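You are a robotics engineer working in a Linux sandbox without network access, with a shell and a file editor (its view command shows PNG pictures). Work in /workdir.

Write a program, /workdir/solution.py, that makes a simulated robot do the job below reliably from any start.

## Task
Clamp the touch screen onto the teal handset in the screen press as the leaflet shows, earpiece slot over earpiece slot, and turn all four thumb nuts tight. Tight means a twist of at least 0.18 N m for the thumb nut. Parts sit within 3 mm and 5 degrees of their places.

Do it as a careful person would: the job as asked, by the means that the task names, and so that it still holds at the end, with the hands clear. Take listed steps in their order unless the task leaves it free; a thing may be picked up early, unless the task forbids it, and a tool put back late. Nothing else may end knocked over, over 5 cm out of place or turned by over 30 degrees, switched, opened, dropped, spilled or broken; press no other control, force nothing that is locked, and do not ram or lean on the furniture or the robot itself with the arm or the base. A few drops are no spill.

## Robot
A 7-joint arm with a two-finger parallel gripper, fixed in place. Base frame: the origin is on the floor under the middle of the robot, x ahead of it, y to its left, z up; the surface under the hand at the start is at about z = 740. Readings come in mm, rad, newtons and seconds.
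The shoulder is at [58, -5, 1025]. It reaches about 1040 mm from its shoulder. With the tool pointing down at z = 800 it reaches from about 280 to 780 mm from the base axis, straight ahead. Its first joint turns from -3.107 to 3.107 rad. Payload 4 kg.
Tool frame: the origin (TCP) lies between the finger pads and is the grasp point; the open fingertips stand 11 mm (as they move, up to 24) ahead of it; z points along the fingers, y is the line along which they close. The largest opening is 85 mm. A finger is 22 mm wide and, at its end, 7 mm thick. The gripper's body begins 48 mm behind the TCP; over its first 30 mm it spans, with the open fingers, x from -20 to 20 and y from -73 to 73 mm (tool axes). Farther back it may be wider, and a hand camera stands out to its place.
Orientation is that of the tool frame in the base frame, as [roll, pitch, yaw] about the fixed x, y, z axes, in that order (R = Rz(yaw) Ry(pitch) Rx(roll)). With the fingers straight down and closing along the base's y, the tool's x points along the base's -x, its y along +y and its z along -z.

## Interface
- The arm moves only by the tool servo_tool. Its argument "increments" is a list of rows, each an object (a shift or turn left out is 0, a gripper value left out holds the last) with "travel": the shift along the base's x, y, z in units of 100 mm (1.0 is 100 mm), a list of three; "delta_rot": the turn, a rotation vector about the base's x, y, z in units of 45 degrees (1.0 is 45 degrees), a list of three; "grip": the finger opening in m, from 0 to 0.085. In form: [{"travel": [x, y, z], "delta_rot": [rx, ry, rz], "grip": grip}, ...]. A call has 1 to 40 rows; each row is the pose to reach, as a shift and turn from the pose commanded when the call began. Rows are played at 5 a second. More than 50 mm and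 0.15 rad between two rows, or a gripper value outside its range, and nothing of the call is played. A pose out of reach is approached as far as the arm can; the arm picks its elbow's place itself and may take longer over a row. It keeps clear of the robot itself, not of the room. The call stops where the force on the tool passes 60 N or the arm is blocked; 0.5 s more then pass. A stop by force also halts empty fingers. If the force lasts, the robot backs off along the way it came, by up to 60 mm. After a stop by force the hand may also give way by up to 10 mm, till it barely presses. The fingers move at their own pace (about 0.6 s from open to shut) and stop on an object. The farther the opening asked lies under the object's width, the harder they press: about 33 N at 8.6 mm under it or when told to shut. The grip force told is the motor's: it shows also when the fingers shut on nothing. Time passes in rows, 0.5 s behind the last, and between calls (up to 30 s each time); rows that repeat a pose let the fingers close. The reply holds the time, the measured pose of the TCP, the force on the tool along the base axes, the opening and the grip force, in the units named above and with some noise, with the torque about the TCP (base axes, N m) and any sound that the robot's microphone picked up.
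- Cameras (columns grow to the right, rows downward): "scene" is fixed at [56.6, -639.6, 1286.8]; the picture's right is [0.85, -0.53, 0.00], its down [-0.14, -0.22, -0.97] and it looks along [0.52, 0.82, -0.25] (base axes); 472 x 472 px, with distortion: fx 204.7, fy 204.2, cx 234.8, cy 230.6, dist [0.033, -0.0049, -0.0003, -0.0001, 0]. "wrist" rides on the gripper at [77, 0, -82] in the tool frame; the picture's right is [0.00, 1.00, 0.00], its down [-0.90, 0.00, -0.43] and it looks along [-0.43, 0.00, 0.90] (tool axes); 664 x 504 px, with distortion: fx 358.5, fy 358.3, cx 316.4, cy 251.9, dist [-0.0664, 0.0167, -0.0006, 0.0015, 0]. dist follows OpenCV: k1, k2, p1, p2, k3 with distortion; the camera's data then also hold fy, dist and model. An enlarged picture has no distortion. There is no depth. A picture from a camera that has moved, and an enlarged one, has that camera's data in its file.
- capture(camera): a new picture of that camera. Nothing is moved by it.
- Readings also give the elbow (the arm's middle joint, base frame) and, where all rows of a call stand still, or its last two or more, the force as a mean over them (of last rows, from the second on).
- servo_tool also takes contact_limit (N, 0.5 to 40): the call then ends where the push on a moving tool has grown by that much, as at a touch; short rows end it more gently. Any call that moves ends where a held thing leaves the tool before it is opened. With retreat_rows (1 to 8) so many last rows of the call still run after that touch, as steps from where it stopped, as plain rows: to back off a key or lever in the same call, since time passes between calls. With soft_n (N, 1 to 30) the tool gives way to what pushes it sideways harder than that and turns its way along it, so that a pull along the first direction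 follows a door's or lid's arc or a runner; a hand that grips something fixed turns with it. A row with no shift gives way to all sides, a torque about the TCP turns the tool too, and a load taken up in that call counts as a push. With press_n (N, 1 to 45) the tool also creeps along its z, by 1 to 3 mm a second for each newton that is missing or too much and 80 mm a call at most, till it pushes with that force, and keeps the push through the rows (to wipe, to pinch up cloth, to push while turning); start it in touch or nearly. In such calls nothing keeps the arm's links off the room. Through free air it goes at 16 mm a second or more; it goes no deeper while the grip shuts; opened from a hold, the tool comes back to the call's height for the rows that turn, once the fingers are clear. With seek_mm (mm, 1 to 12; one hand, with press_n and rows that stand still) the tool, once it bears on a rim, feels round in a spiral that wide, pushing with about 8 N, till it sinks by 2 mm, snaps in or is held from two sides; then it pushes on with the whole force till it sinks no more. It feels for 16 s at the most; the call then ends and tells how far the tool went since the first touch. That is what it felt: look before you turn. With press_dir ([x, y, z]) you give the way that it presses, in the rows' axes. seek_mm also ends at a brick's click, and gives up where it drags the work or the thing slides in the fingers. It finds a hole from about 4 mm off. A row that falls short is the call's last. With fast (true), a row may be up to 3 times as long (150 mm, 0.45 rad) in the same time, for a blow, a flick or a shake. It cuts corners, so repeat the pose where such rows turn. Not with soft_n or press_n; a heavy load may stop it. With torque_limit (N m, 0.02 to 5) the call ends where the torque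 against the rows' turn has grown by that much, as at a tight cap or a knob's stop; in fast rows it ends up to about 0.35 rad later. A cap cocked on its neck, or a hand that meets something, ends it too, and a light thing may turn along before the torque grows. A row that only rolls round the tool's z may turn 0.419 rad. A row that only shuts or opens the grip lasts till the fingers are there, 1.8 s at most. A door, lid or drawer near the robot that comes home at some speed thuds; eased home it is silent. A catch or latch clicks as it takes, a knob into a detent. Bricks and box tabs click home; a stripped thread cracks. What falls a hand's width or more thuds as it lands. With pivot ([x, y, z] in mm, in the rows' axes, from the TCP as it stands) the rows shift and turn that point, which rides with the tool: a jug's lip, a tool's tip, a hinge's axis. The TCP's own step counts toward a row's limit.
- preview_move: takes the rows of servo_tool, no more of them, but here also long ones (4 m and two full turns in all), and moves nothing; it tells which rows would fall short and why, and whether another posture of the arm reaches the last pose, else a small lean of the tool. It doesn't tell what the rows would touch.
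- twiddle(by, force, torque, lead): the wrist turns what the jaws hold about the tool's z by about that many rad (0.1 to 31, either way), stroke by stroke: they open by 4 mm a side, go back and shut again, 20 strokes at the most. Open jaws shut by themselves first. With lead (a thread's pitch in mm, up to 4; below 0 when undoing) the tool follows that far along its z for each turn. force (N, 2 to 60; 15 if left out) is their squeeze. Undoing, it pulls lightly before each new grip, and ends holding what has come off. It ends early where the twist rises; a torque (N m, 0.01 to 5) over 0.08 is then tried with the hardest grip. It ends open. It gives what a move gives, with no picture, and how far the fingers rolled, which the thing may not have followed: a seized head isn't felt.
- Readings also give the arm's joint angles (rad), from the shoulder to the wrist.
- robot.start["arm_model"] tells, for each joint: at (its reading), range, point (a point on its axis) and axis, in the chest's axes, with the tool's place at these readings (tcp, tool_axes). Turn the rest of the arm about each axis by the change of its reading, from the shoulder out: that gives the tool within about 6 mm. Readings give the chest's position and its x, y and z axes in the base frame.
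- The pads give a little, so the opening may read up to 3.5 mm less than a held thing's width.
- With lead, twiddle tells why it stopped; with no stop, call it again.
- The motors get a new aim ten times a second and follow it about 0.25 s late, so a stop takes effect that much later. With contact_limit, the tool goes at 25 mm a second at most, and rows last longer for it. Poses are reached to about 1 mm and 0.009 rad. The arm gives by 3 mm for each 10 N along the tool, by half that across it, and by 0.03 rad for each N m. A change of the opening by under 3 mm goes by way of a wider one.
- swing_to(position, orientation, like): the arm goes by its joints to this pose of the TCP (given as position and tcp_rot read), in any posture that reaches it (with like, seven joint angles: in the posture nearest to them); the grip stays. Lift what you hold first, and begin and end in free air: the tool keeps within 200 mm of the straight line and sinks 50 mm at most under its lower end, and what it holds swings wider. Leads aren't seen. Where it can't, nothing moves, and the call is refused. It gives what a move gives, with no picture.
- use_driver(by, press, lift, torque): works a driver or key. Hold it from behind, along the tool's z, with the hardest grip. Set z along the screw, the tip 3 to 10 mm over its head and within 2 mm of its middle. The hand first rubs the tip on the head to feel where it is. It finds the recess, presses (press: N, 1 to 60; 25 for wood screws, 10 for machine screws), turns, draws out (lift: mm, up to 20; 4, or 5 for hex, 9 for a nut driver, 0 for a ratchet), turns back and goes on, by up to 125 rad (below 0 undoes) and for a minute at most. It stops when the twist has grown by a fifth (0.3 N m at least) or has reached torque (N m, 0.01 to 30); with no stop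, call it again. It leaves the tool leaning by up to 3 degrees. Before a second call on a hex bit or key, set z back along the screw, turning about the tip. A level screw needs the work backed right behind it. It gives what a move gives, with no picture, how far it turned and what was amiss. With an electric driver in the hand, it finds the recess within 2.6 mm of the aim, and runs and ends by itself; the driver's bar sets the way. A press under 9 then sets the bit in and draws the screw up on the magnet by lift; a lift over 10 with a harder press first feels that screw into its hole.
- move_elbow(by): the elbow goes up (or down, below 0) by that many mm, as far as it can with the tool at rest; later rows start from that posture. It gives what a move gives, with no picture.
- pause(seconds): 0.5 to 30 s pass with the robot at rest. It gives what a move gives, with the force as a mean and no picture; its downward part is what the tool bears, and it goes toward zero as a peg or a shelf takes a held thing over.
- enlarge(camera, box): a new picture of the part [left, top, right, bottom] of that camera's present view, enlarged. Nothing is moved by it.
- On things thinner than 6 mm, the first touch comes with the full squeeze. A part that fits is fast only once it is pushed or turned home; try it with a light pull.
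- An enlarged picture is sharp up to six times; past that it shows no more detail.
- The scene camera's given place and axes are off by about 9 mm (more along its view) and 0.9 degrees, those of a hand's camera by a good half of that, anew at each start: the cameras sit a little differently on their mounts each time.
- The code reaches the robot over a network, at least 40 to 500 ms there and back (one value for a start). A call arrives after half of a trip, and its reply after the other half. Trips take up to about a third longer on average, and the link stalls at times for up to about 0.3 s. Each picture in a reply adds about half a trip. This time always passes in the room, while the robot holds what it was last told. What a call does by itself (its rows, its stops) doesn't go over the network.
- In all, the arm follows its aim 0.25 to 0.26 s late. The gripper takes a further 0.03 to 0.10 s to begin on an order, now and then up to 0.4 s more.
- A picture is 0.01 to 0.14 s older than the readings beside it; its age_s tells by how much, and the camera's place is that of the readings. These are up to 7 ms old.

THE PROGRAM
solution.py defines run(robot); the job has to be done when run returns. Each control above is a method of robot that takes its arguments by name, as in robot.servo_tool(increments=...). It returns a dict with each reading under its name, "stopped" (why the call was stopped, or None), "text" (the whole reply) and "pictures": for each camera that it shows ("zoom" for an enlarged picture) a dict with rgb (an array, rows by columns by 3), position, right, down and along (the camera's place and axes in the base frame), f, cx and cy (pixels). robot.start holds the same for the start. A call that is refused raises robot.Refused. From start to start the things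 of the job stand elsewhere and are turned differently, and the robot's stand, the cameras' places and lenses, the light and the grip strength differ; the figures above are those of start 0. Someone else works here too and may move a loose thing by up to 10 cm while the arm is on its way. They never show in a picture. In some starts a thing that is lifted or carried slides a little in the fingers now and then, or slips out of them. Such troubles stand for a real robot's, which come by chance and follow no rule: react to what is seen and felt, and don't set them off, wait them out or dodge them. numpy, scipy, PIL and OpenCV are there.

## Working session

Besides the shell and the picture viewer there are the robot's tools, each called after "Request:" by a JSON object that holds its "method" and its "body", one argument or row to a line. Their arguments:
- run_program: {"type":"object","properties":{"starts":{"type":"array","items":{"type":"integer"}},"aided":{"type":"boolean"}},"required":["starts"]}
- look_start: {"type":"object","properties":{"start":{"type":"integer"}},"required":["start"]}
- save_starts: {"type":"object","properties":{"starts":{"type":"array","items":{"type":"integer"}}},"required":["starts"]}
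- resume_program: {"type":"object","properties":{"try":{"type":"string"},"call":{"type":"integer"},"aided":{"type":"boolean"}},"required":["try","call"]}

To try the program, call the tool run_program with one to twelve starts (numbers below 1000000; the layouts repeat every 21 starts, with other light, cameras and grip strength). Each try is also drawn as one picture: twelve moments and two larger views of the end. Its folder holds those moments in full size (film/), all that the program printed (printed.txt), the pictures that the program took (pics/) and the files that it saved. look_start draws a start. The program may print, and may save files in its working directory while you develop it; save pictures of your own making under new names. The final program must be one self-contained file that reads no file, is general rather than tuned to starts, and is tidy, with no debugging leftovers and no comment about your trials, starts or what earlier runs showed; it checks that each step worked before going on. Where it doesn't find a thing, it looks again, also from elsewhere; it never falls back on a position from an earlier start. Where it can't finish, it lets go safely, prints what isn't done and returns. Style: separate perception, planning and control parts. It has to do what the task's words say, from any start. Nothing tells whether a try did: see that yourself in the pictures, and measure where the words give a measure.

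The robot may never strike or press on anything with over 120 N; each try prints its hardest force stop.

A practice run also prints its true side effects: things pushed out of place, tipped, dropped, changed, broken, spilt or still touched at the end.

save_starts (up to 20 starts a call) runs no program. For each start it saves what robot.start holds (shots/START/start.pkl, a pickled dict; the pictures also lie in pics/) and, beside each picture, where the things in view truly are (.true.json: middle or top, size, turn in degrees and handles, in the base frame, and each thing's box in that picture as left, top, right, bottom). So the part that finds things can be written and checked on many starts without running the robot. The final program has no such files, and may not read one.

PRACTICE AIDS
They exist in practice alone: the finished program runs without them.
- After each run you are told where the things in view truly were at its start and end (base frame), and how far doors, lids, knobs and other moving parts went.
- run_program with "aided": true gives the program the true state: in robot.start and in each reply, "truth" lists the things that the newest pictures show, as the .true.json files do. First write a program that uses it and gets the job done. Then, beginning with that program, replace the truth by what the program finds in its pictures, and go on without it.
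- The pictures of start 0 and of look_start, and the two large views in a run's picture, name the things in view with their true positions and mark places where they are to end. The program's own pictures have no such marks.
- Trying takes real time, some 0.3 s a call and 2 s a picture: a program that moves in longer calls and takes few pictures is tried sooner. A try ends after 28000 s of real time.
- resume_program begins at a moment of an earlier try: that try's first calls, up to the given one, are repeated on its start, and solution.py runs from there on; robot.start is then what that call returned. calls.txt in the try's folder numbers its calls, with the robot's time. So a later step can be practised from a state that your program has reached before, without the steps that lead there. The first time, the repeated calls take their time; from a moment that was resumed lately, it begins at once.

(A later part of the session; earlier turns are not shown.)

```bash
cd /workdir; grep -n "left the fingers" -B14 -A30 runs/033_start69/trace.txt | cut -c1-170 | head -70; sed -n '/^class Solid/,$p' src/a_head.py | grep -n "MOULD\|NUT\|COLLAR\|BAR\b\|FINGER\|PALM" 
```

```text
75-  72  126.1 inspect/views_from/travel     r3 [685.97 138.77 864.13] y7 F [-0.16 -0.33  0.11] Mz -0.03 w 84.9 gf 0.1  
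76-  73 look #29 locate/inspect/views_from
77-  74  127.7 inspect/views_from/travel     r5 [704.19  19.84 865.48] y7 F [-0.1 -0.6 -0.4] Mz 0.01 w 84.9 gf 0.2  
78-  75 look #30 locate/inspect/views_from
79-       examine mould at [767.09  87.6  740.07] yaw 36.5 tilt 0.1 moved [ 0.35 -0.23 -0.23] sup 0.62 lik 1.00
80-       grasp mould polar [  7.07 712.63 764.59  29.41   2.95  -5.23] open 57 cost 0.1 held [-2.71 -0.   24.36  0.   -6.09  0.  ]
81-  76  132.0 _work/pick/travel             r11 [767.98  87.74 814.03] y36 F [-0.6 -0.6  0.2] Mz 0.05 w 57.2 gf 0.1  
82-  77 look #31 _work/pick
83-       fit mould _work/pick moved [ 0.05  0.11 -0.27  0.01  0.01 -0.03] sup 0.68
84-  78  134.9 _work/pick/feel               r11 [767.54  87.26 764.05] y36 F [ 1.1  0.1 -0.2] Mz -0.01 w 57.2 gf 0.0  
85-  79  135.7 _work/pick/settle             r1 [766.94  87.96 765.65] y36 F [-0.5  0.5  0.5] Mz -0.01 w 57.2 gf 0.0  
86-  80  136.4 _work/pick/settle             r1 [767.44  88.07 764.75] y37 F [0.1 0.3 0.9] Mz 0.02 w 57.2 gf 0.0  
87-  81  137.4 pick/close_on/grip            r1 [767.34  87.87 764.75] y37 F [-0.06  0.05  0.11] Mz -0.01 w 44.0 gf 26.2  
88-  82  141.7 line_up/carry/travel          r21 [495.74 460.67 872.15] y37 F [-0.6  1.2 -0.5] Mz 0.01 w 30.9 gf 0.1 STOP row 19: the held thing left the tool; the comman
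89:>>> Setback: the mould has left the fingers.
90-  83  142.5 free_hand/rise/travel         r1 [498.94 458.06 871.95] y37 F [0.15 0.08 0.5 ] Mz -0.03 w 30.9 gf 0.1  
91-  84  143.6 free_hand/rise/travel         r3 [498.94 457.96 872.05] y37 F [ 0.01 -0.17 -0.2 ] Mz 0.03 w 30.9 gf 0.1  
92-  85  145.0 inspect/views_from/travel     r4 [455.67 430.93 919.34] y54 F [ 0.4  0.5 -1. ] Mz 0.0 w 85.3 gf 0.1  
93-  86  146.1 inspect/views_from/travel     r3 [455.57 430.93 919.14] y54 F [ 0.01 -0.32  0.01] Mz 0.02 w 85.3 gf 0.1  
94-  87 look #32 locate/inspect/views_from
95-  88  147.8 inspect/views_from/travel     r5 [355.02 504.25 920.93] y54 F [-1.1  0.4  0. ] Mz 0.0 w 85.3 gf 0.0  
96-  89 look #33 locate/inspect/views_from
97-       examine base at [426.14 500.44 739.45] yaw 35.9 tilt 0.2 moved [-0.14  0.21 -0.36] sup 0.63 lik 0.81
98-=== state 89 the mould on its pins
99-  90  150.7 inspect/views_from/travel     r5 [419.96 468.18 865.1 ] y47 F [0.7 0.  0.2] Mz -0.02 w 85.3 gf 0.1  
100-  91 look #34 locate/inspect/views_from
101-  92  152.4 inspect/views_from/travel     r5 [507.22 385.99 865.8 ] y47 F [-0.4  0.2  0.2] Mz 0.0 w 85.3 gf 0.1  
102-  93 look #35 locate/inspect/views_from
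103-       examine mould at [491.61 460.31 757.02] yaw 29.4 tilt 8.0 moved [-3.65 -0.69 16.61] sup 0.23 lik 0.04
104->>> The mould is not where it was expected; looking for it.
105-  94  155.2 search_about/views_from/travel  r4 [559.29 409.86 929.4 ] y47 F [ 0.2 -0.4  0. ] Mz -0.01 w 85.3 gf 0.1  
106-  95 look #36 suspects/search_about/views_from
107-  96  157.1 search_about/views_from/travel  r6 [441.53 522.34 930.69] y47 F [-0.7 -0.3  0.5] Mz -0.01 w 85.3 gf 0.0  
108-  97 look #37 suspects/search_about/views_from
109-  98  158.7 search_about/views_from/travel  r5 [364.26 439.21 931.26] y47 F [0.  0.5 0. ] Mz 0.01 w 85.3 gf 0.0  
110-  99 look #38 suspects/search_about/views_from
111- 100  160.6 search_about/views_from/travel  r6 [484.23 331.79 928.78] y47 F [ 0.7  0.6 -0.2] Mz -0.02 w 85.3 gf 0.1  
112- 101 look #39 suspects/search_about/views_from
113-       recognised [('mould', [513.0, 423.0, 753.0])]
114- 102  165.2 inspect/views_from/travel     r4 [523.08 348.87 866.41] y43 F [ 0.   0.3 -0.1] Mz 0.02 w 85.3 gf 0.1  
115- 103 look #40 locate/inspect/views_from
116- 104  166.9 inspect/views_from/travel     r5 [439.88 437.04 866.43] y43 F [ 0.5  0.1 -0.3] Mz 0.0 w 85.3 gf 0.0  
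117- 105 look #41 locate/inspect/views_from
118-       examine mould at [513.09 423.35 748.22] yaw 29.3 tilt 13.8 moved [ 0.11 -0.41 -0.61] sup 0.65 lik 1.00
119->>> Setback: the hand can't get at the mould.
156:MOULD = mould_shape()
164:BAR = (Shape("bar", (128, 20, 12), 2.0, 2, 2.0).body(box(-64, 64, -10, 10), 0, 12, 0.25)
166:COLLAR = (Shape("collar", (18, 18, 9), 0.8, 360).body(circle(9, sides=36), 0, 9)
168:NUT = (Shape("nut", (28, 28, 13), 1.0, 12, 2.0, 27.2).body(circle(14, sides=12), 4.2, 12.7)
216:PALM = [Solid.prism(box(-20, 20, -73, 73), -90, -48), Solid.prism(circle(48, sides=8), -300, -76),
221:    return finger_solids(round(opening, 1)) + PALM
```

```bash
cd /workdir; sed -n '/^class Solid/,$p' src/a_head.py | sed -n '60,300p'
```

```text
        self.marks.append((at_height(spots, self.size[2]), tints))
        return self

    def edge(self, outline, z, weight=1.0, inset=0.0):
        points, tangents = along_outline(outline, self.spacing)
        points = points + inset * np.c_[-tangents[:, 1], tangents[:, 0]]
        self.points = np.vstack([self.points, at_height(points, z)])
        self.tangents = np.vstack([self.tangents, at_height(tangents, 0)])
        self.weights = np.r_[self.weights, np.full(len(points), weight)]
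        return self

    def body(self, outline, low, high, bevel=0.0, top=1.0, foot=0.5, wall=1.0):
        """Adds an upright prism; top, foot and wall weigh its edges."""
        middle, extent = outline.mean(axis=0), np.ptp(outline, axis=0)
        core = middle + (outline - middle) * (1 - 2 * (bevel + 0.05) / extent)
        self.solids.append(Solid.prism(core, low + bevel + 0.05, high - bevel - 0.05))
        self.corners = np.vstack([self.corners, at_height(outline, low), at_height(outline, high)])
        face = patch(outline, 6)
        face = face[self.solids[-1].distance(at_height(face, (low + high) / 2)) < 0]
        self.skin = np.vstack([self.skin, at_height(np.vstack([face, along_outline(outline, 3)[0]]), high)])
        if top:
            self.edge(outline, high - bevel, top, bevel)
        if foot:
            self.edge(outline, low + bevel, foot, bevel)
        if wall and high - low > 2 * self.spacing:
            self.walls.append((outline, np.arange(low + self.spacing, high - self.spacing / 2, self.spacing), wall))
        return self

    def on_rim(self, T):
        """The pose of a round part that stands on its rim at a level pose, with its top towards -x."""
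        return T @ pose(UP * self.radius, turn([0, -np.pi / 2, 0])) @ pose(-UP * self.size[2] / 2)

    def edges(self, eye):
        """The edge points in sight from the eye (in the part's frame), their tangents and their weights."""
        points, tangents, weights = [self.points], [self.tangents], [self.weights]
        for outline, heights, weight in self.walls:
            side, sight = np.roll(outline, -1, axis=0) - outline, eye[:2] - outline
            facing = side[:, 1] * sight[:, 0] - side[:, 0] * sight[:, 1] > 0
            for corner in outline[facing != np.roll(facing, 1)]:
                points.append(np.c_[np.tile(corner, (len(heights), 1)), heights])
                tangents.append(np.tile(UP, (len(heights), 1)))
                weights.append(np.full(len(heights), weight))
        points, tangents, weights = np.vstack(points), np.vstack(tangents), np.concatenate(weights)
        seen = ~np.any([solid.hides(points, eye) for solid in self.solids], axis=0)
        return points[seen], tangents[seen], weights[seen]


STUDS = [(38, 52), (-38, -52), (-38, 52), (38, -52)]
STUD_TOP = 78.0
THREAD_TOP = 76.3  # the underside of a nut that is set on a stud
LAYER = rounded(126, 58, 7)
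FACE = patch(box(-45, 52, -20, 20), 7)
SLOT = box(-57.7, -53.7, -11.5, 11.5)
LENS = circle(3, -55.5, 17)
COPPER = patch(box(-46, -34.5, -18, 0.5), 3)

BLUE = Tint((195, 230), (0.5, 1))
YELLOW = Tint((30, 68), (0.35, 1), (60, 255))
ORANGE = Tint((10, 48), (0.28, 1), (60, 255))
RED = Tint((-15, 20), (0.4, 1))
GREY = Tint(saturation=(0, 0.25), value=(72, 255))
DARK = Tint(value=(0, 72))
STEEL = Tint(saturation=(0, 0.3), value=(0, 125))
WHITE = Tint(saturation=(0, 0.22), value=(115, 255))
DARK_YELLOW = Tint((35, 65), (0.45, 1), (25, 60))
PALE_YELLOW = Tint((30, 85), (0.14, 1), (180, 255))
GLARE = Tint(value=(215, 255))


def base_shape():
    """The press base. Its label lies towards -y; the earpiece is to lie towards -x."""
    shape = Shape("base", (200, 140, 16), 3.0, 2).body(rounded(200, 140, 8), 0, 16, bevel=0.5)
    for x, y in STUDS:
        shape.body(circle(3, x, y), 16, STUD_TOP - 2, top=0, foot=0).edge(circle(2, x, y), STUD_TOP, 0.5)
    for x in (-78, 78):
        shape.body(circle(3, x, 0), 16, 21.5, top=0, foot=0.5)
    corner = patch(box(58, 92, 44, 64), 7)
    shape.mark(np.vstack([corner * signs for signs in itertools.product((-1, 1), repeat=2)]), BLUE)
    return shape.mark(patch(box(-22, 22, -63, -56.5), 3), Tint(saturation=(0, 0.45)))


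def mould_shape():
    shape = Shape("mould", (174, 70, 8), 2.5, 2, grip_width=44).body(box(-50, 50, -22, 22), 0, 8)
    for sx in (-1, 1):
        shape.body(box(sx * 50, sx * 86.8, -34.8, 34.8), 0, 8).edge(circle(3.7, sx * 78, 0), 8, 2.0)
        for sy in (-1, 1):
            shape.body(box(sx * 50, sx * 68.2, sy * 29.7, sy * 34.8), 8, 28, top=0.4, foot=0, wall=0.5)
            shape.body(box(sx * 63.3, sx * 68.2, sy * 16.5, sy * 29.7), 8, 28, top=0.4, foot=0, wall=0.5)
    return shape.mark(patch(box(-50, 50, -16, 16), 8), YELLOW)


def layer_shape(name, thickness, symmetry, grip_height, bevel=0.0):
    return Shape(name, (126, 58, thickness), 2.5, symmetry, grip_height).body(LAYER, 0, thickness, bevel)


BASE = base_shape()
MOULD = mould_shape()
HANDSET = (layer_shape("handset", 7, 1, 0.0, 0.25).edge(SLOT, 7).edge(LENS, 7)
           .edge(box(-25, 37, -19.5, 19.5), 7).edge(box(-49, -31.5, -21, 3.5), 7)
           .mark(FACE, GREY, DARK, ORANGE).mark(COPPER, ORANGE))
SCREEN = (layer_shape("screen", 3, 1, -3.7, 0.3).edge(SLOT, 3, 2.0).edge(LENS, 3)
          .mark(FACE, DARK).mark(COPPER, DARK, GREY).mark(patch(box(-56.2, -55.2, -9, 9), 2), GREY))
PAD = layer_shape("pad", 6, 2, -1.5).mark(FACE, RED)
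PLATE = layer_shape("plate", 10, 2, 1.5).mark(FACE, GREY).mark(COPPER, GREY).mark(-COPPER, GREY)
BAR = (Shape("bar", (128, 20, 12), 2.0, 2, 2.0).body(box(-64, 64, -10, 10), 0, 12, 0.25)
       .edge(circle(3.9, -52, 0), 12, 3.0).edge(circle(3.9, 52, 0), 12, 3.0).mark(patch(box(-44, 44, -6, 6), 5), STEEL))
COLLAR = (Shape("collar", (18, 18, 9), 0.8, 360).body(circle(9, sides=36), 0, 9)
          .edge(circle(3.55), 9, 1.5).edge(circle(3.55), 0, 1.5).mark(circle(6.4), WHITE))
NUT = (Shape("nut", (28, 28, 13), 1.0, 12, 2.0, 27.2).body(circle(14, sides=12), 4.2, 12.7)
       .body(circle(7), 0, 4.2, top=0, foot=1.0).edge(circle(3.25), 13, 2.0).edge(circle(3.25), 0, 2.0)
       .mark(circle(9), YELLOW, DARK_YELLOW, PALE_YELLOW, GLARE))
OVERTURNED = pose(UP * 16.9, turn([np.pi, 0, 0]))  # a nut with its head in the same place and its hub on the other side


@dataclass(eq=False)
class Part:
    shape: Shape
    T: np.ndarray

    @property
    def middle(self):
        return apply(self.T, UP * self.shape.size[2] / 2)

    @property
    def corners(self):
        return apply(self.T, self.shape.corners)

    @property
    def bottom(self):
        return self.corners[:, 2].min()

    @property
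    def skin(self):
        return apply(self.T, self.shape.skin)


def fingertip(opening):
    """How far the fingertips stand ahead of the TCP at an opening."""
    return 24.3 - 57.15 * (1 - np.sqrt(1 - ((opening / 2 - 5.9) / 57.15) ** 2))


@functools.lru_cache(maxsize=None)
def finger_solids(opening):
    """The pads and their linkages, in the tool frame."""
    tip, y = fingertip(opening), opening / 2
    solids = []
    for s in (-1, 1):
        solids.append(Solid.prism(box(-11, 11, s * y, s * (y + 7.5)), tip - 38, tip))
        solids.append(Solid(np.vstack([at_height(box(-8, 8, s * (y + 6), s * (y + 10)), tip - 14),
                                       at_height(box(-14, 14, s * (y + 2), s * (y + 22)), tip - 38)])))
        solids.append(Solid(np.vstack([at_height(box(-20, 20, s * (y + 1), s * (y + 31)), tip - 38),
                                       at_height(box(-20, 20, s * (y + 1), s * (y + 33)), tip - 58),
                                       at_height(box(-20, 20, 0, s * 68), -85)])))
    return solids


PALM = [Solid.prism(box(-20, 20, -73, 73), -90, -48), Solid.prism(circle(48, sides=8), -300, -76),
        Solid.prism(box(20, 100, -45, 45), -125, -68)]


def hand_solids(opening):
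    return finger_solids(round(opening, 1)) + PALM


def hand_corners(opening):
    return np.vstack([solid.corners for solid in hand_solids(opening)])
```

```bash
cd /workdir; awk '/left the fingers/{n++} n>=1' runs/033_start65/trace.txt | grep -v "look #\|inspect/views\|search_about\|settle\|rise" | cut -c1-175 | head -75; grep -n "def aloft" -A14 src/m_kin.py
```

```text
>>> Setback: the nut has left the fingers.
       examine base at [387.83 458.11 739.5 ] yaw 134.4 tilt 0.5 moved [ 0.79  0.94 -0.74] sup 0.55 lik 0.77
=== state 417 nut 2
       examine nut at [337.76 222.84 735.83] yaw 27.8 tilt 0.0 moved [ 1.83 -5.5  -4.52] sup 0.08 lik 0.06
>>> The nut is not where it was expected; looking for it.
       recognised [('nut', [317.0, 178.0, 743.0]), ('nut', [416.0, 377.0, 807.0]), ('nut', [569.0, 64.0, 774.0]), ('nut', [319.0, 177.0, 754.0])]
       examine nut at [316.76 177.28 752.85] yaw 2.7 tilt 179.7 moved [ 0.05 -0.57  3.49] sup 0.73 lik 1.00
       grasp nut polar [  33.68  310.48  767.78 -105.95   31.73   -9.07] open 40 cost 5.9 held [   3.66   -0.03   15.43    0.1  -146.93    0.34]
 435  763.8 move_aside/pick/travel        r24 [317.8  170.22 816.48] y-73 F [0.2 0.2 0.1] Mz 0.0 w 40.9 gf 0.0  
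       fit nut _work/move_aside/pick moved [-0.05 -0.95 -0.08  0.1   0.03 -0.94] sup 0.72
 437  767.4 move_aside/pick/feel          r11 [317.53 172.66 769.37] y-72 F [-2.  -0.5  1.2] Mz -0.04 w 40.3 gf 0.0  
 440  771.2 pick/close_on/grip            r1 [320.34 170.46 773.06] y-72 F [ 0.87 -0.85  8.66] Mz -0.07 w 25.6 gf 39.8  
 441  772.5 park/carry/travel             r36 [320.44 170.66 805.66] y-72 F [ 1.2 -0.7 -0.9] Mz 0.02 w 14.6 gf 0.0 STOP row 3: the held thing left the tool; the commande 
>>> Setback: the nut has left the fingers.
       examine base at [388.08 457.8  739.79] yaw 134.4 tilt 0.3 moved [ 0.26 -0.34  0.29] sup 0.57 lik 0.76
=== state 446 nut 2
       examine nut at [318.47 180.27 753.38] yaw 92.4 tilt 179.9 moved [0.06 2.31 0.02] sup 0.75 lik 1.00
       grasp nut polar [ 35.84 314.02 768.31 101.51 -32.34  -6.59] open 40 cost 5.9 held [   3.66    0.     15.43   -0.01 -146.95   -0.03]
 451  798.0 move_aside/pick/travel        r24 [313.84 186.64 816.81] y137 F [ 0.1 -0.1 -0.3] Mz 0.0 w 40.1 gf 0.0  
 452  799.4 move_aside/pick/travel        r3 [313.94 186.54 816.81] y137 F [0.18 0.09 0.29] Mz -0.02 w 40.1 gf 0.1  
       fit nut _work/move_aside/pick moved [ 0.02  0.25  0.04 -0.02  0.06  0.76] sup 0.75
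 454  803.0 move_aside/pick/feel          r11 [315.58 180.84 769.54] y137 F [ 0.4 -0.5  3.8] Mz -0.02 w 40.3 gf 0.2  
 457  806.8 pick/close_on/grip            r1 [313.08 186.23 769.54] y137 F [ 2.25 -1.95 11.75] Mz -0.01 w 25.8 gf 43.2  
 458  811.6 park/carry/travel             r18 [535.87 312.8  870.57] y119 F [-0.1  0.1 -0.3] Mz -0.03 w 25.8 gf 43.9  
 459  813.1 park/carry/travel             r3 [535.67 313.   870.47] y119 F [ 0.13 -0.05 -0.76] Mz 0.02 w 25.8 gf 43.7  
 460  814.8 _work/move_aside/park         r3 [531.37 311.8  797.97] y119 F [ 0.  -0.3  0.1] Mz 0.0 w 25.8 gf 44.0  
 461  817.1 move_aside/park/feel          r9 [534.17 313.   770.27] y119 F [-0.6  0.   2.3] Mz 0.02 w 25.8 gf 43.7 STOP row 7: the force on the tool changed by as much a 
 462  818.8 park/leave/grip               r1 [534.07 313.   771.07] y119 F [-0.46 -0.32  2.34] Mz 0.02 w 36.9 gf 0.1  
       examine base at [387.86 458.08 739.35] yaw 134.4 tilt 0.7 moved [-0.25  0.34 -0.44] sup 0.54 lik 0.74
=== state 470 nut 2
       examine nut at [518.53 318.19 757.86] yaw -127.9 tilt 90.2 moved [-1.89 -3.81  0.45] sup 0.65 lik 0.50
       grasp nut polar [ 35.4  556.37 769.62 -74.74   0.     0.  ] open 40 cost 0.1 held [ 6.5   0.   11.76  0.   90.17 -0.  ]
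 476  856.6 move_aside/pick/travel        r14 [511.74 323.01 817.63] y-40 F [-0.2 -0.2  1.3] Mz 0.02 w 40.4 gf 0.1  
 477  858.5 pick/travel/raise_elbow      move_elbow r0 [511.44 322.81 818.43] y-40 F [-0.2 -0.4  0.3] Mz -0.04 w 40.4 gf 0.1  
       fit nut _work/move_aside/pick moved [-0.06 -0.34  0.22  0.21 -0.1   0.02] sup 0.70
 479  862.1 move_aside/pick/feel          r11 [514.25 322.13 768.54] y-39 F [0.4 0.5 0.7] Mz -0.01 w 40.4 gf 0.0  
 482  865.8 pick/close_on/grip            r1 [514.06 322.23 769.54] y-40 F [-0.11 -0.08  0.34] Mz -0.03 w 25.9 gf 43.6  
 483  869.4 park/carry/travel             r14 [487.14 220.15 872.98] y27 F [-0.3 -0.1 -0.2] Mz 0.0 w 25.9 gf 44.3  
 484  870.8 _work/move_aside/park         r3 [484.44 221.25 802.77] y27 F [-0.1 -0.3 -0.9] Mz 0.01 w 25.9 gf 43.8  
 485  873.2 move_aside/park/feel          r9 [486.74 219.75 770.78] y27 F [-0.4 -0.4  2.2] Mz 0.01 w 25.9 gf 43.7 STOP row 8: the force on the tool changed by as much a 
 486  874.5 park/leave/grip               r1 [486.54 220.15 770.67] y27 F [-0.23 -0.17  0.27] Mz -0.03 w 36.6 gf 0.0  
       examine base at [387.94 458.1  739.56] yaw 134.4 tilt 0.5 moved [ 0.11 -0.01  0.21] sup 0.56 lik 0.70
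=== state 492 nut 2
       examine nut at [490.92 225.66 758.09] yaw 122.5 tilt 90.6 moved [-0.52  1.98  0.67] sup 0.66 lik 1.00
       grasp nut polar [ 27.65 479.93 769.8   -0.43   0.     0.  ] open 40 cost 0.0 held [ 6.5   0.   11.71  0.   90.64 -0.  ]
 498  897.6 move_aside/pick/travel        r9 [485.83 222.19 820.51] y27 F [-0.3  1.2 -0.4] Mz 0.02 w 40.4 gf 0.0  
       fit nut _work/move_aside/pick moved [-0.04  0.07 -0.03 -0.01  0.11  0.01] sup 0.70
 500  901.4 move_aside/pick/feel          r12 [486.33 222.95 768.62] y27 F [ 0.1 -0.3  0.5] Mz -0.01 w 40.4 gf 0.0  
 502  904.0 pick/close_on/grip            r1 [485.33 222.65 769.72] y27 F [-0.08 -0.43  0.  ] Mz -0.02 w 25.7 gf 43.9  
 503  906.2 park/carry/travel             r7 [516.21 287.04 873.15] y33 F [-0.5  0.7 -0.9] Mz -0.01 w 25.7 gf 43.8  
 504  907.7 _work/move_aside/park         r3 [518.61 290.14 802.15] y33 F [-0.4 -0.1 -0.2] Mz 0.0 w 25.7 gf 44.0  
 505  909.6 move_aside/park/feel          r9 [517.51 289.54 784.05] y33 F [-1.   0.1  0.4] Mz -0.01 w 25.7 gf 43.7 STOP row 6: the force on the tool changed by as much a 
 506  910.8 park/leave/grip               r1 [517.61 289.44 783.95] y33 F [-0.02 -0.05  0.29] Mz -0.02 w 36.2 gf 0.1  
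       examine base at [387.74 457.87 739.92] yaw 134.4 tilt 0.2 moved [-0.19 -0.27  0.36] sup 0.57 lik 0.72
=== state 513 nut 2
       examine nut at [519.69 296.17 758.23] yaw 122.6 tilt 90.0 moved [-2.36  2.11  0.86] sup 0.63 lik 1.00
       grasp nut polar [ 32.79 540.34 770.01  -0.2    0.     0.  ] open 40 cost 0.0 held [ 6.5  -0.   11.78  0.   90.   -0.  ]
 519  935.6 move_aside/pick/travel        r9 [513.97 293.2  818.97] y32 F [0.  0.7 0. ] Mz -0.03 w 40.3 gf 0.1  
       fit nut _work/move_aside/pick moved [-0.07  0.08  0.05  0.06  0.06  0.02] sup 0.70
 521  939.2 move_aside/pick/feel          r11 [514.61 289.52 769.26] y32 F [-0.5 -0.1  0.1] Mz 0.02 w 40.3 gf 0.1  
 523  941.6 pick/close_on/grip            r1 [514.61 292.91 770.37] y33 F [0.21 0.26 0.05] Mz 0.02 w 25.7 gf 43.7  
 524  944.0 park/carry/travel             r8 [495.77 202.81 872.82] y26 F [ 0.1 -0.4 -1.9] Mz -0.02 w 25.7 gf 43.7  
 525  945.5 _work/move_aside/park         r3 [495.97 202.61 802.22] y26 F [-0.1  0.6  0.1] Mz 0.0 w 25.7 gf 44.0  
 526  947.9 move_aside/park/feel          r9 [495.67 203.61 771.22] y26 F [-0.5 -0.4  0.9] Mz 0.0 w 25.7 gf 43.7 STOP row 8: the force on the tool changed by as much a 
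 527  949.1 park/leave/grip               r1 [495.67 203.61 771.22] y26 F [-0.4  -0.26  0.23] Mz 0.0 w 36.9 gf 0.1  
       examine base at [387.94 457.94 739.87] yaw 134.4 tilt 0.2 moved [ 0.19  0.07 -0.05] sup 0.58 lik 0.76
=== state 534 nut 2
       examine nut at [499.72 209.04 758.13] yaw 117.9 tilt 90.3 moved [-0.65  1.47  0.73] sup 0.64 lik 1.00
       grasp nut polar [ 25.43 480.38 769.88  -0.03   0.     0.  ] open 40 cost 0.0 held [ 6.5   0.   11.74 -0.   90.31  0.  ]
 539  973.0 move_aside/pick/travel        r9 [495.84 204.91 819.37] y26 F [-0.1  0.   0.3] Mz -0.03 w 40.3 gf 0.1  
       fit nut _work/move_aside/pick moved [0.02 0.35 0.1  0.02 0.08 0.01] sup 0.70
 541  976.6 move_aside/pick/feel          r11 [493.83 207.86 768.18] y26 F [ 0.4 -0.6  0.4] Mz -0.02 w 40.3 gf 0.0  
 544  980.3 pick/close_on/grip            r1 [493.93 206.86 769.08] y25 F [ 0.13 -0.03  0.11] Mz -0.05 w 25.4 gf 43.5  
 545  982.7 park/carry/travel             r8 [518.11 289.3  871.23] y32 F [-0.6 -0.5 -0.7] Mz 0.0 w 25.4 gf 43.4  
 546  984.1 _work/move_aside/park         r3 [515.71 287.9  802.23] y32 F [-0.2  0.  -0.2] Mz 0.0 w 25.4 gf 44.1  
87:def aloft(T, outline, bench):
88-    """The nearest pose at which the outline of the hand and its load clears the press and the leaflet."""
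89-    T = shifted(T, UP * max(bench.table + STUD_TOP + 28 - apply(T, outline)[:, 2].min(), 0))
90-    excess = bench.intrusion(apply(T, outline)) + 15
91-    if excess > 0:
92-        T = shifted(T, -excess * unit(bench.leaflet.T[:3, 0] * (1, 1, 0)))
93-    return within_reach(T)
94-
95-
96-def viewpoints(point, mount, height, offsets):
97-    """Tool poses from which the camera faces a point; offsets move it outward and to the left."""
98-    azimuth, distance = bearing(point)
99-    R = from_polar(azimuth, distance, 0, back_lean=-np.clip((distance - 560) / 7, 0, 38) * DEG)[:3, :3]
100-    return [within_reach(shifted(facing(point, R, mount, height), turn(UP * azimuth) @ (*offset, 0)))
101-            for offset in offsets]
```

View /workdir/runs/033_start65/film.png

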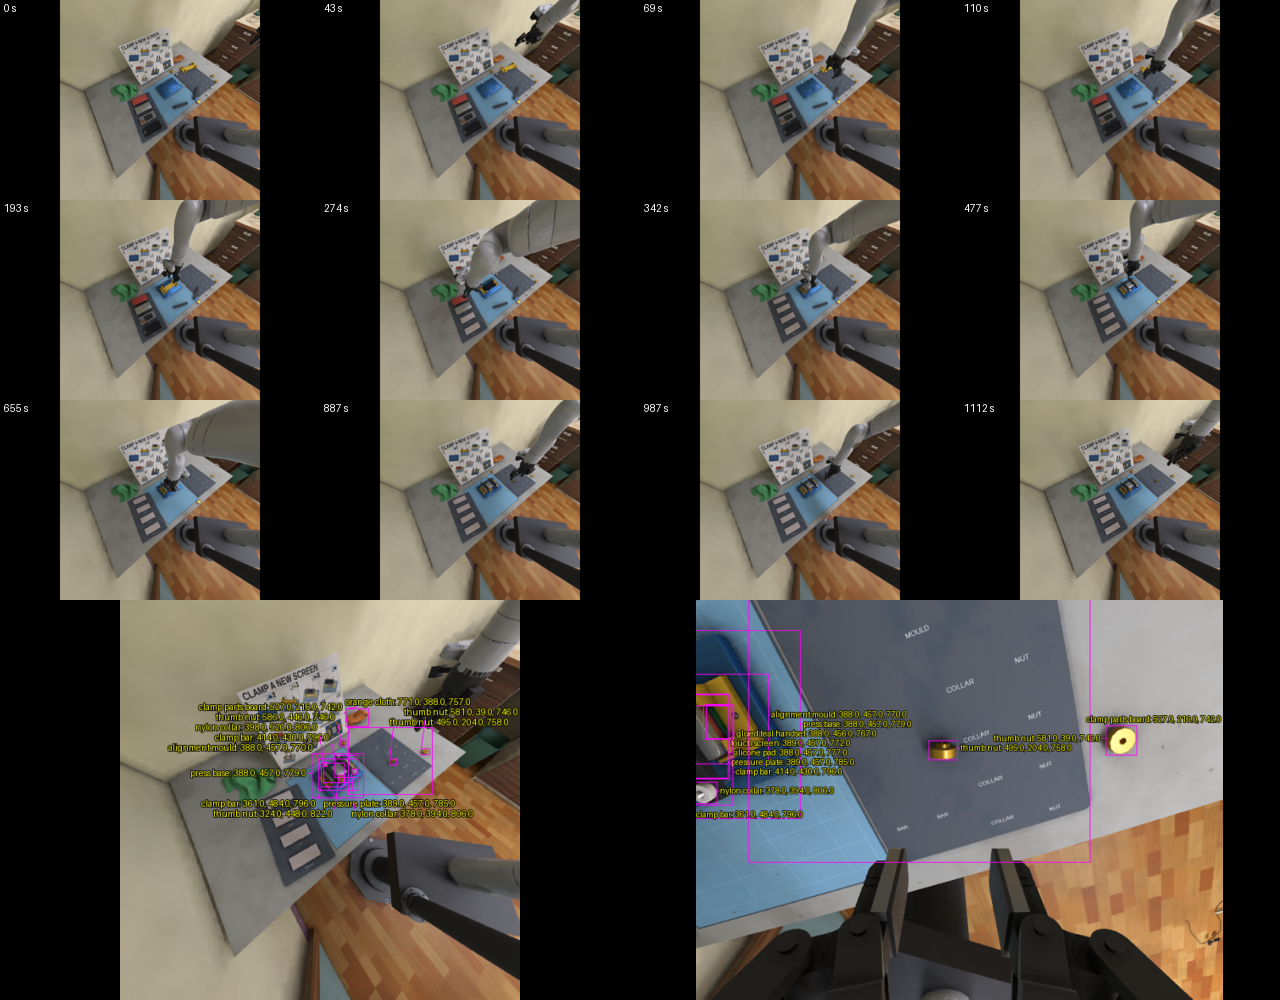

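```bash
cd /workdir; cat src/m_kin.py | sed -n 1,86p; grep -n "class Mosaic" -A32 src/d_find.py src/b_view.py | head -60; cat dev/lib.py | head -30
```

```text
# ======================================================================================
# Planning
# ======================================================================================

SHOULDER = np.array([60.0, 0.0, 1025.0])
UPPER_ARM, FOREARM, HAND = 420.8, 314.4, 309.5
REACH = 728.0


def downward(yaw):
    """The tool's axes with the fingers straight down and the camera on the side that yaw names."""
    return turn(UP * yaw) @ np.diag([1.0, -1.0, -1.0])


def bearing(point):
    """Azimuth of a point about the shoulder, and its level distance from it."""
    x, y = np.asarray(point)[:2] - SHOULDER[:2]
    return np.arctan2(y, x), np.hypot(x, y)


def stretch(T):
    """Distance from the shoulder to the wrist for a tool pose."""
    return np.linalg.norm(T[..., :3, 3] - HAND * T[..., :3, 2] - SHOULDER, axis=-1)


def joint_angles(T):
    """The arm's joint angles for a tool pose, with the elbow up."""
    wrist = T[:3, 3] - HAND * T[:3, 2] - SHOULDER
    d, azimuth = np.linalg.norm(wrist), np.arctan2(wrist[1], wrist[0])
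    outward = np.array([np.cos(azimuth), np.sin(azimuth), 0])
    elbow = np.arccos(np.clip((d * d - UPPER_ARM ** 2 - FOREARM ** 2) / (2 * UPPER_ARM * FOREARM), -1, 1))
    lift = np.arccos(wrist[2] / d) - np.arctan2(FOREARM * np.sin(elbow), UPPER_ARM + FOREARM * np.cos(elbow))
    forearm = np.sin(lift + elbow) * outward + np.cos(lift + elbow) * UP
    hinge = unit(np.cross(forearm, T[:3, 2]))

    def angle(a, b, axis):
        return np.arctan2(np.cross(a, b) @ axis, a @ b)

    return np.array([azimuth, lift, 0, elbow, angle(np.cross(UP, outward), hinge, -forearm),
                     np.arccos(np.clip(forearm @ T[:3, 2], -1, 1)), angle(hinge, -T[:3, 1], -T[:3, 2])])


def to_polar(T):
    """A tool pose as azimuth, distance, height, and yaw and lean relative to the azimuth."""
    azimuth, distance = bearing(T[:3, 3])
    lean = swing(-UP, T[:3, 2])
    x = turn(-lean) @ T[:3, 0]
    return np.array([azimuth, distance, T[2, 3], wrap(np.arctan2(x[1], x[0]) - azimuth),
                     *(turn(-UP * azimuth) @ lean)[:2]])


def from_polar(azimuth, distance, z, yaw=0.0, side_lean=0.0, back_lean=0.0):
    R = turn(UP * azimuth) @ turn([side_lean, back_lean, 0]) @ downward(yaw)
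    return pose((SHOULDER[0] + distance * np.cos(azimuth), SHOULDER[1] + distance * np.sin(azimuth), z), R)


def strain(T, reach=REACH):
    """How awkward a tool pose is for the arm; infinite where it can't be held."""
    length = stretch(T)
    if length > reach:
        return np.inf
    q, yaw = joint_angles(T), to_polar(T)[3]
    if q[3] > 2.4 or abs(q[4]) > 1.7 or not 0.35 < q[5] < 1.9 or max(abs(q[6]), abs(yaw), 1.5 * abs(q[6] - yaw)) > 2.8:
        return np.inf
    lean = np.arccos(np.clip(-T[2, 2], -1, 1))
    return (lean / 0.5) ** 2 + 0.3 * (q[6] / 2) ** 4 + max(length - 705, 0) / 50


def within_reach(T):
    """The pose, drawn in towards the shoulder if it is too far."""
    wrist = T[:3, 3] - HAND * T[:3, 2] - SHOULDER
    excess = np.hypot(*wrist[:2]) - np.sqrt(max(REACH ** 2 - wrist[2] ** 2, 0))
    return shifted(T, -max(excess, 0) * unit(wrist * (1, 1, 0)))


def path(a, b):
    """Poses that lead round the shoulder from one polar pose to another."""
    d = b - a
    length = abs(d[0]) * max(a[1], b[1]) + np.hypot(d[1], d[2])
    angle = abs(d[0] + d[3]) + np.hypot(d[4], d[5]) + abs(d[0]) * max(np.hypot(*a[4:]), np.hypot(*b[4:]))
    count = max(1, int(np.ceil(max(length / 40, angle / 0.13))))
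    return [from_polar(*(a + d * k / count)) for k in range(count + 1)]


src/d_find.py:3:class Mosaic:
src/d_find.py-4-    """Views fused into one picture from above, at the height of the parts' tops."""
src/d_find.py-5-
src/d_find.py-6-    STEP = 1.5
src/d_find.py-7-
src/d_find.py-8-    def __init__(self, views, low, high, z):
src/d_find.py-9-        self.low, self.z = np.array(low, float), z
src/d_find.py-10-        grid = level_grid(low, high, self.STEP, z)
src/d_find.py-11-        colour, total = np.zeros(grid.shape, np.float32), np.full(grid.shape[:2], 1e-9, np.float32)
src/d_find.py-12-        edges = np.zeros(grid.shape[:2], np.complex64)
src/d_find.py-13-        for view in views:
src/d_find.py-14-            image, valid = view.from_above(grid)
src/d_find.py-15-            sight = view.camera[:3, 3] - grid
src/d_find.py-16-            distance = np.linalg.norm(sight, axis=2)
src/d_find.py-17-            fade = np.minimum(cv2.distanceTransform(valid.astype(np.uint8), cv2.DIST_L1, 3) / 10, 1)
src/d_find.py-18-            weight = (fade * (sight[..., 2] / distance) ** 6 * (300 / distance) ** 2).astype(np.float32)
src/d_find.py-19-            xx, xy, yy = np.moveaxis(structure_tensor(image, 0.8), 2, 0)
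src/d_find.py-20-            strength = np.sqrt(xx + yy)
src/d_find.py-21-            edges += weight * (xx - yy + 2j * xy) / (strength * (strength + 0.15) + 1e-6)
src/d_find.py-22-            colour += weight[..., None] * image
src/d_find.py-23-            total += weight
src/d_find.py-24-        self.colour, self.edges, self.seen = colour / total[..., None], edges / total, total > 0.01
src/d_find.py-25-
src/d_find.py-26-    def cells(self, points):
src/d_find.py-27-        cells = np.rint((np.asarray(points)[..., :2] - self.low) / self.STEP).astype(int)
src/d_find.py-28-        return np.clip(cells[..., 1], 0, self.seen.shape[0] - 1), np.clip(cells[..., 0], 0, self.seen.shape[1] - 1)
src/d_find.py-29-
src/d_find.py-30-    def candidates(self, shape, count):
src/d_find.py-31-        """The flat poses at which the outline of a shape's top matches best."""
src/d_find.py-32-        top = np.abs(shape.points[:, 2] - shape.size[2]) < 1
src/d_find.py-33-        size = [fft.next_fast_len(n) for n in self.seen.shape]
src/d_find.py-34-        spectrum = fft.fft2(ndimage.gaussian_filter(self.edges * self.seen, 0.7), size)
src/d_find.py-35-        steps = 1 if shape.symmetry > 2 else int(shape.radius * 1.6 / shape.symmetry)
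import sys,glob,pickle,time,os
sys.path.insert(0,'/workdir/dev')
from data import *
exec(''.join(open(f).read() for f in sorted(glob.glob('/workdir/src/[a-y]_*.py'))))
np.set_printoptions(suppress=True,precision=2,linewidth=170)
def tcp(r): return pose(r['position'],Rotation.from_euler('xyz',r['tcp_rot']).as_matrix())
def views_of(L,corr=None):
    rig=Rig(inverse(tcp(L['start']))@reported_camera(L['start']['pictures']['wrist']))
    if corr is not None: rig.correction=corr
    V=[View(l['pic'],l['last']['width'],rig) for l in L['log']]
    for v,l in zip(V,L['log']): v.tag=l['tag']; v.thing=l.get('thing'); v.last=l['last']
    return rig,V
def vec(T): return np.r_[T[:3,3],turn_vector(T)*1000]
KIND={'press base':BASE,'alignment mould':MOULD,'glued teal handset':HANDSET,'touch screen':SCREEN,'silicone pad':PAD,'pressure plate':PLATE,'clamp bar':BAR,'nylon collar':COLLAR,'thumb nut':NUT}
def true_pose(t):
    sh=KIND[t['name']]; yaw=np.radians(t['yaw']+(90 if sh is BAR else 0))
    return flat_pose(t['centre'][0],t['centre'][1],np.mean(t['foot_top_z'])-t['size'][2]/2,yaw)
def draw(view,items,others=(),sc=1,txt=None):
    im=cv2.resize(view.rgb[:,:,::-1],None,fx=sc,fy=sc,interpolation=cv2.INTER_CUBIC)
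    for sh,T in items:
        p,_,w=visible_edges(sh,T,view,others)
        for u in (view.project(apply(T,p))+.5)*sc-.5: cv2.circle(im,tuple(int(round(c*16)) for c in u),16,(255,0,255),-1,cv2.LINE_AA,4)
    if txt: cv2.putText(im,txt,(5,22),0,0.7,(0,255,0),2)
    return im
def sheet(ims,nc,out,sc=1):
    ims=[cv2.resize(i,None,fx=sc,fy=sc,interpolation=cv2.INTER_AREA) for i in ims]
    while len(ims)%nc: ims.append(np.zeros_like(ims[0]))
    cv2.imwrite(out,np.vstack([np.hstack(ims[i:i+nc]) for i in range(0,len(ims),nc)]))
def loaded(s):
    L=load(s); rig,V=views_of(L,pickle.load(open(f'dev/cal/{s}_all.pkl','rb'))); return L,rig,V
```

```bash
cd /workdir; awk '/not where it was/{n++} n>=2' runs/033_start72/trace.txt | grep -v "look #\|inspect/views\|search_about\|settle\|rise\|examine base" | cut -c1-175 | head -75
```

```text
>>> Setback: the press is not where it was.
=== state 540 nut 3
       examine nut at [339.36 388.63 815.34] yaw -70.8 tilt 0.0 moved [ 0.36 -0.61  0.36] sup 0.77 lik 1.00
>>> In place: nut 3.
=== state 546 nut 4
       examine nut at [739.86 178.05 743.79] yaw 19.7 tilt 33.2 moved [-0.66 -0.88  5.02] sup 0.77 lik 1.00
       grasp nut polar [ 14.43 704.61 769.57 -59.23   0.     0.  ] open 40 cost 1.8 held [ -3.56   0.    25.78  -0.   -33.22  -0.  ]
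 551  815.4 move_aside/pick/travel        r15 [742.41 175.02 818.52] y-45 F [-0.2 -0.4  0. ] Mz 0.04 w 40.2 gf 0.1  
       fit nut _work/move_aside/pick moved [-0.01  0.68 -0.26 -0.01 -0.13 -0.12] sup 0.81
 553  818.5 move_aside/pick/feel          r11 [742.16 176.2  769.68] y-45 F [ 0.  -0.2 -0.5] Mz 0.0 w 40.2 gf 0.1  
 556  821.5 pick/close_on/grip            r1 [743.06 175.2  769.39] y-45 F [-0.02 -0.05  0.05] Mz -0.02 w 26.7 gf 36.9  
 557  823.7 park/carry/travel             r21 [688.12 285.32 875.23] y-32 F [-2.1  4.1  0.4] Mz -0.04 w 14.0 gf 0.1 STOP row 8: the held thing left the tool; the commande 
>>> Setback: the nut has left the fingers.
=== state 564 nut 4
       examine nut at [680.32 288.08 748.75] yaw -16.6 tilt 62.8 moved [-2.19  4.83  5.13] sup 0.12 lik 0.06
>>> The nut is not where it was expected; looking for it.
       recognised [('nut', [725.0, 109.0, 753.0]), ('nut', [483.0, 400.0, 779.0]), ('nut', [485.0, 398.0, 791.0]), ('nut', [487.0, 397.0, 806.0])]
       examine nut at [718.7  110.29 752.98] yaw -103.0 tilt 89.2 moved [0.12 0.23 0.21] sup 0.63 lik 0.52
       grasp nut polar [  9.37 674.16 764.84 -14.41   0.     0.  ] open 40 cost 0.2 held [ -6.5    0.    11.86  -0.   -89.25  -0.  ]
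 582  888.8 move_aside/pick/travel        r9 [725.82 110.86 812.93] y-5 F [0.8 0.6 0. ] Mz 0.0 w 40.1 gf 0.0  
       fit nut _work/move_aside/pick moved [-0.07 -0.35 -0.18 -0.55 -0.07  0.02] sup 0.66
 584  891.9 move_aside/pick/feel          r11 [725.39 109.33 766.  ] y-5 F [-0.3  0.4  1. ] Mz 0.01 w 40.1 gf 0.0  
 586  893.7 pick/close_on/grip            r1 [725.29 109.33 764.99] y-5 F [-0.15 -0.15  0.47] Mz 0.03 w 26.0 gf 36.9  
 587  900.3 park/carry/travel             r30 [285.58 487.86 870.46] y170 F [0.4 0.1 0.2] Mz 0.01 w 26.0 gf 37.0  
 588  901.8 carry/travel/raise_elbow     move_elbow r0 [286.07 487.66 871.16] y170 F [-0.5  0.6  0.3] Mz 0.01 w 26.0 gf 37.1  
 589  903.0 _work/move_aside/park         r3 [287.17 488.86 800.86] y170 F [ 0.2 -0.1 -0.8] Mz -0.01 w 26.0 gf 36.5  
 590  905.4 move_aside/park/feel          r9 [286.97 488.36 766.36] y170 F [0.6 0.1 0.8] Mz -0.02 w 26.0 gf 36.6 STOP row 9: the force on the tool changed by as much a 
 591  906.4 park/leave/grip               r1 [286.98 488.37 766.26] y170 F [ 0.01  0.25 -0.01] Mz -0.01 w 37.1 gf 0.0  
=== state 597 nut 4
       examine nut at [295.78 489.6  752.72] yaw -94.9 tilt 90.4 moved [ 1.91  1.26 -1.82] sup 0.63 lik 0.50
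       grasp nut polar [ 65.49 540.4  766.62 104.2  -31.99  -8.09] open 40 cost 5.8 held [ -2.35   0.    18.09  -0.   -57.38  -0.  ]
 603  937.6 move_aside/pick/travel        r23 [286.91 492.68 816.55] y169 F [-0.1 -0.9  0.6] Mz -0.02 w 40.4 gf 0.0  
       fit nut _work/move_aside/pick moved [-0.12 -0.44 -0.93 -0.29 -0.04  0.06] sup 0.66
 605  940.7 move_aside/pick/feel          r11 [283.4  493.07 766.09] y170 F [0.4 0.4 0.2] Mz -0.01 w 40.4 gf 0.1  
 608  943.3 pick/close_on/grip            r1 [284.3  492.37 765.99] y170 F [-0.07 -0.24  0.36] Mz 0.04 w 25.9 gf 37.2  
 609  945.4 park/carry/travel             r34 [295.77 499.25 876.12] y145 F [-0.4  0.   1.1] Mz 0.01 w 14.2 gf 0.1 STOP row 8: the held thing left the tool; the commande 
>>> Setback: the nut has left the fingers.
=== state 614 nut 4
       examine nut at [311.46 499.47 764.93] yaw 59.6 tilt 160.6 moved [ 1.83  4.13 12.2 ] sup 0.04 lik 0.00
>>> The nut is not where it was expected; looking for it.
       recognised [('nut', [409.0, 297.0, 811.0]), ('nut', [206.0, 509.0, 757.0]), ('nut', [449.0, 427.0, 819.0]), ('nut', [461.0, 419.0, 791.0])]
       examine nut at [419.29 287.9  823.56] yaw 12.2 tilt 68.1 moved [ 5.88 -4.47 15.38] sup 0.31 lik 0.88
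       examine nut at [211.83 512.94 758.44] yaw -55.3 tilt 91.1 moved [ 0.88 -0.16  1.03] sup 0.65 lik 1.00
       grasp nut polar [ 73.92 529.69 770.09 -36.29   0.     0.  ] open 40 cost 0.0 held [ 6.5   0.   11.65  0.   91.15 -0.  ]
 637 1038.8 move_aside/pick/travel        r9 [207.27 507.89 819.35] y38 F [ 0.3 -0.1 -0.7] Mz 0.0 w 40.4 gf 0.1  
       fit nut _work/move_aside/pick moved [-0.17  0.44  0.19 -0.63 -0.09  0.01] sup 0.67
 639 1042.0 move_aside/pick/feel          r11 [208.1  509.7  775.86] y37 F [-0.9 -0.5 -0.3] Mz 0.0 w 40.4 gf 0.0 STOP row 11: the force on the tool changed by as much  
>>> Setback: the fingers met something beside the nut.
=== state 644 nut 4
       examine nut at [211.61 512.96 758.07] yaw -55.2 tilt 91.2 moved [-0.2   0.   -0.38] sup 0.66 lik 1.00
>>> Setback: the hand can't get at the nut.
=== state 654 nut 4
       examine nut at [211.85 512.88 757.9 ] yaw -55.5 tilt 91.3 moved [ 0.24 -0.09 -0.19] sup 0.66 lik 1.00
       grasp nut polar [ 73.92 529.62 769.52 -36.13   0.     0.  ] open 40 cost 0.0 held [ 6.5   0.   11.63  0.   91.33 -0.  ]
 660 1077.8 move_aside/pick/travel        r9 [205.36 509.96 820.24] y38 F [0.1 0.1 0.1] Mz -0.01 w 41.1 gf 0.1  
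       fit nut _work/move_aside/pick moved [ 0.04 -0.03  0.19 -0.78 -0.16  0.01] sup 0.67
 662 1081.0 move_aside/pick/feel          r12 [206.04 508.15 775.1 ] y38 F [ 0.8 -0.9  0.5] Mz 0.01 w 41.1 gf 0.0 STOP row 12: the force on the tool changed by as much  
>>> Setback: the fingers met something beside the nut.
=== state 667 nut 4
       examine nut at [211.7  512.83 757.48] yaw -55.2 tilt 91.2 moved [-0.16 -0.04 -0.41] sup 0.66 lik 1.00
>>> Setback: the hand can't get at the nut.
=== state 676 nut 4
       examine nut at [211.74 512.99 758.23] yaw -55.1 tilt 91.1 moved [0.04 0.16 0.77] sup 0.68 lik 1.00
       grasp nut polar [ 73.93 529.71 769.89 -36.27   0.     0.  ] open 40 cost 0.0 held [ 6.5   0.   11.66 -0.   91.09  0.  ]
 681 1112.0 move_aside/pick/travel        r9 [206.39 507.45 820.62] y37 F [-0.4 -0.7 -0.2] Mz -0.06 w 40.4 gf 0.1  
       fit nut _work/move_aside/pick moved [ 0.01  0.04  0.23 -0.62 -0.1   0.  ] sup 0.68
 683 1115.3 move_aside/pick/feel          r12 [206.24 510.3  775.71] y38 F [ 0.2 -0.3  0. ] Mz 0.03 w 40.4 gf 0.0 STOP row 12: the force on the tool changed by as much  
>>> Setback: the fingers met something beside the nut.
=== state 688 nut 4
       examine nut at [211.86 512.92 758.28] yaw -55.3 tilt 91.2 moved [ 0.12 -0.07  0.04] sup 0.66 lik 1.00
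>>> Setback: the hand can't get at the nut.
=== state 698 nut 4
       examine nut at [211.84 513.06 758.71] yaw -54.9 tilt 91.0 moved [-0.02  0.13  0.45] sup 0.67 lik 1.00
       grasp nut polar [ 73.92 529.8  770.37 -36.25   0.     0.  ] open 40 cost 0.0 held [ 6.5   0.   11.66  0.   91.03 -0.  ]
 704 1147.7 move_aside/pick/travel        r9 [208.29 510.36 819.92] y38 F [1.1 1.5 0.1] Mz 0.01 w 40.5 gf 0.0  
```

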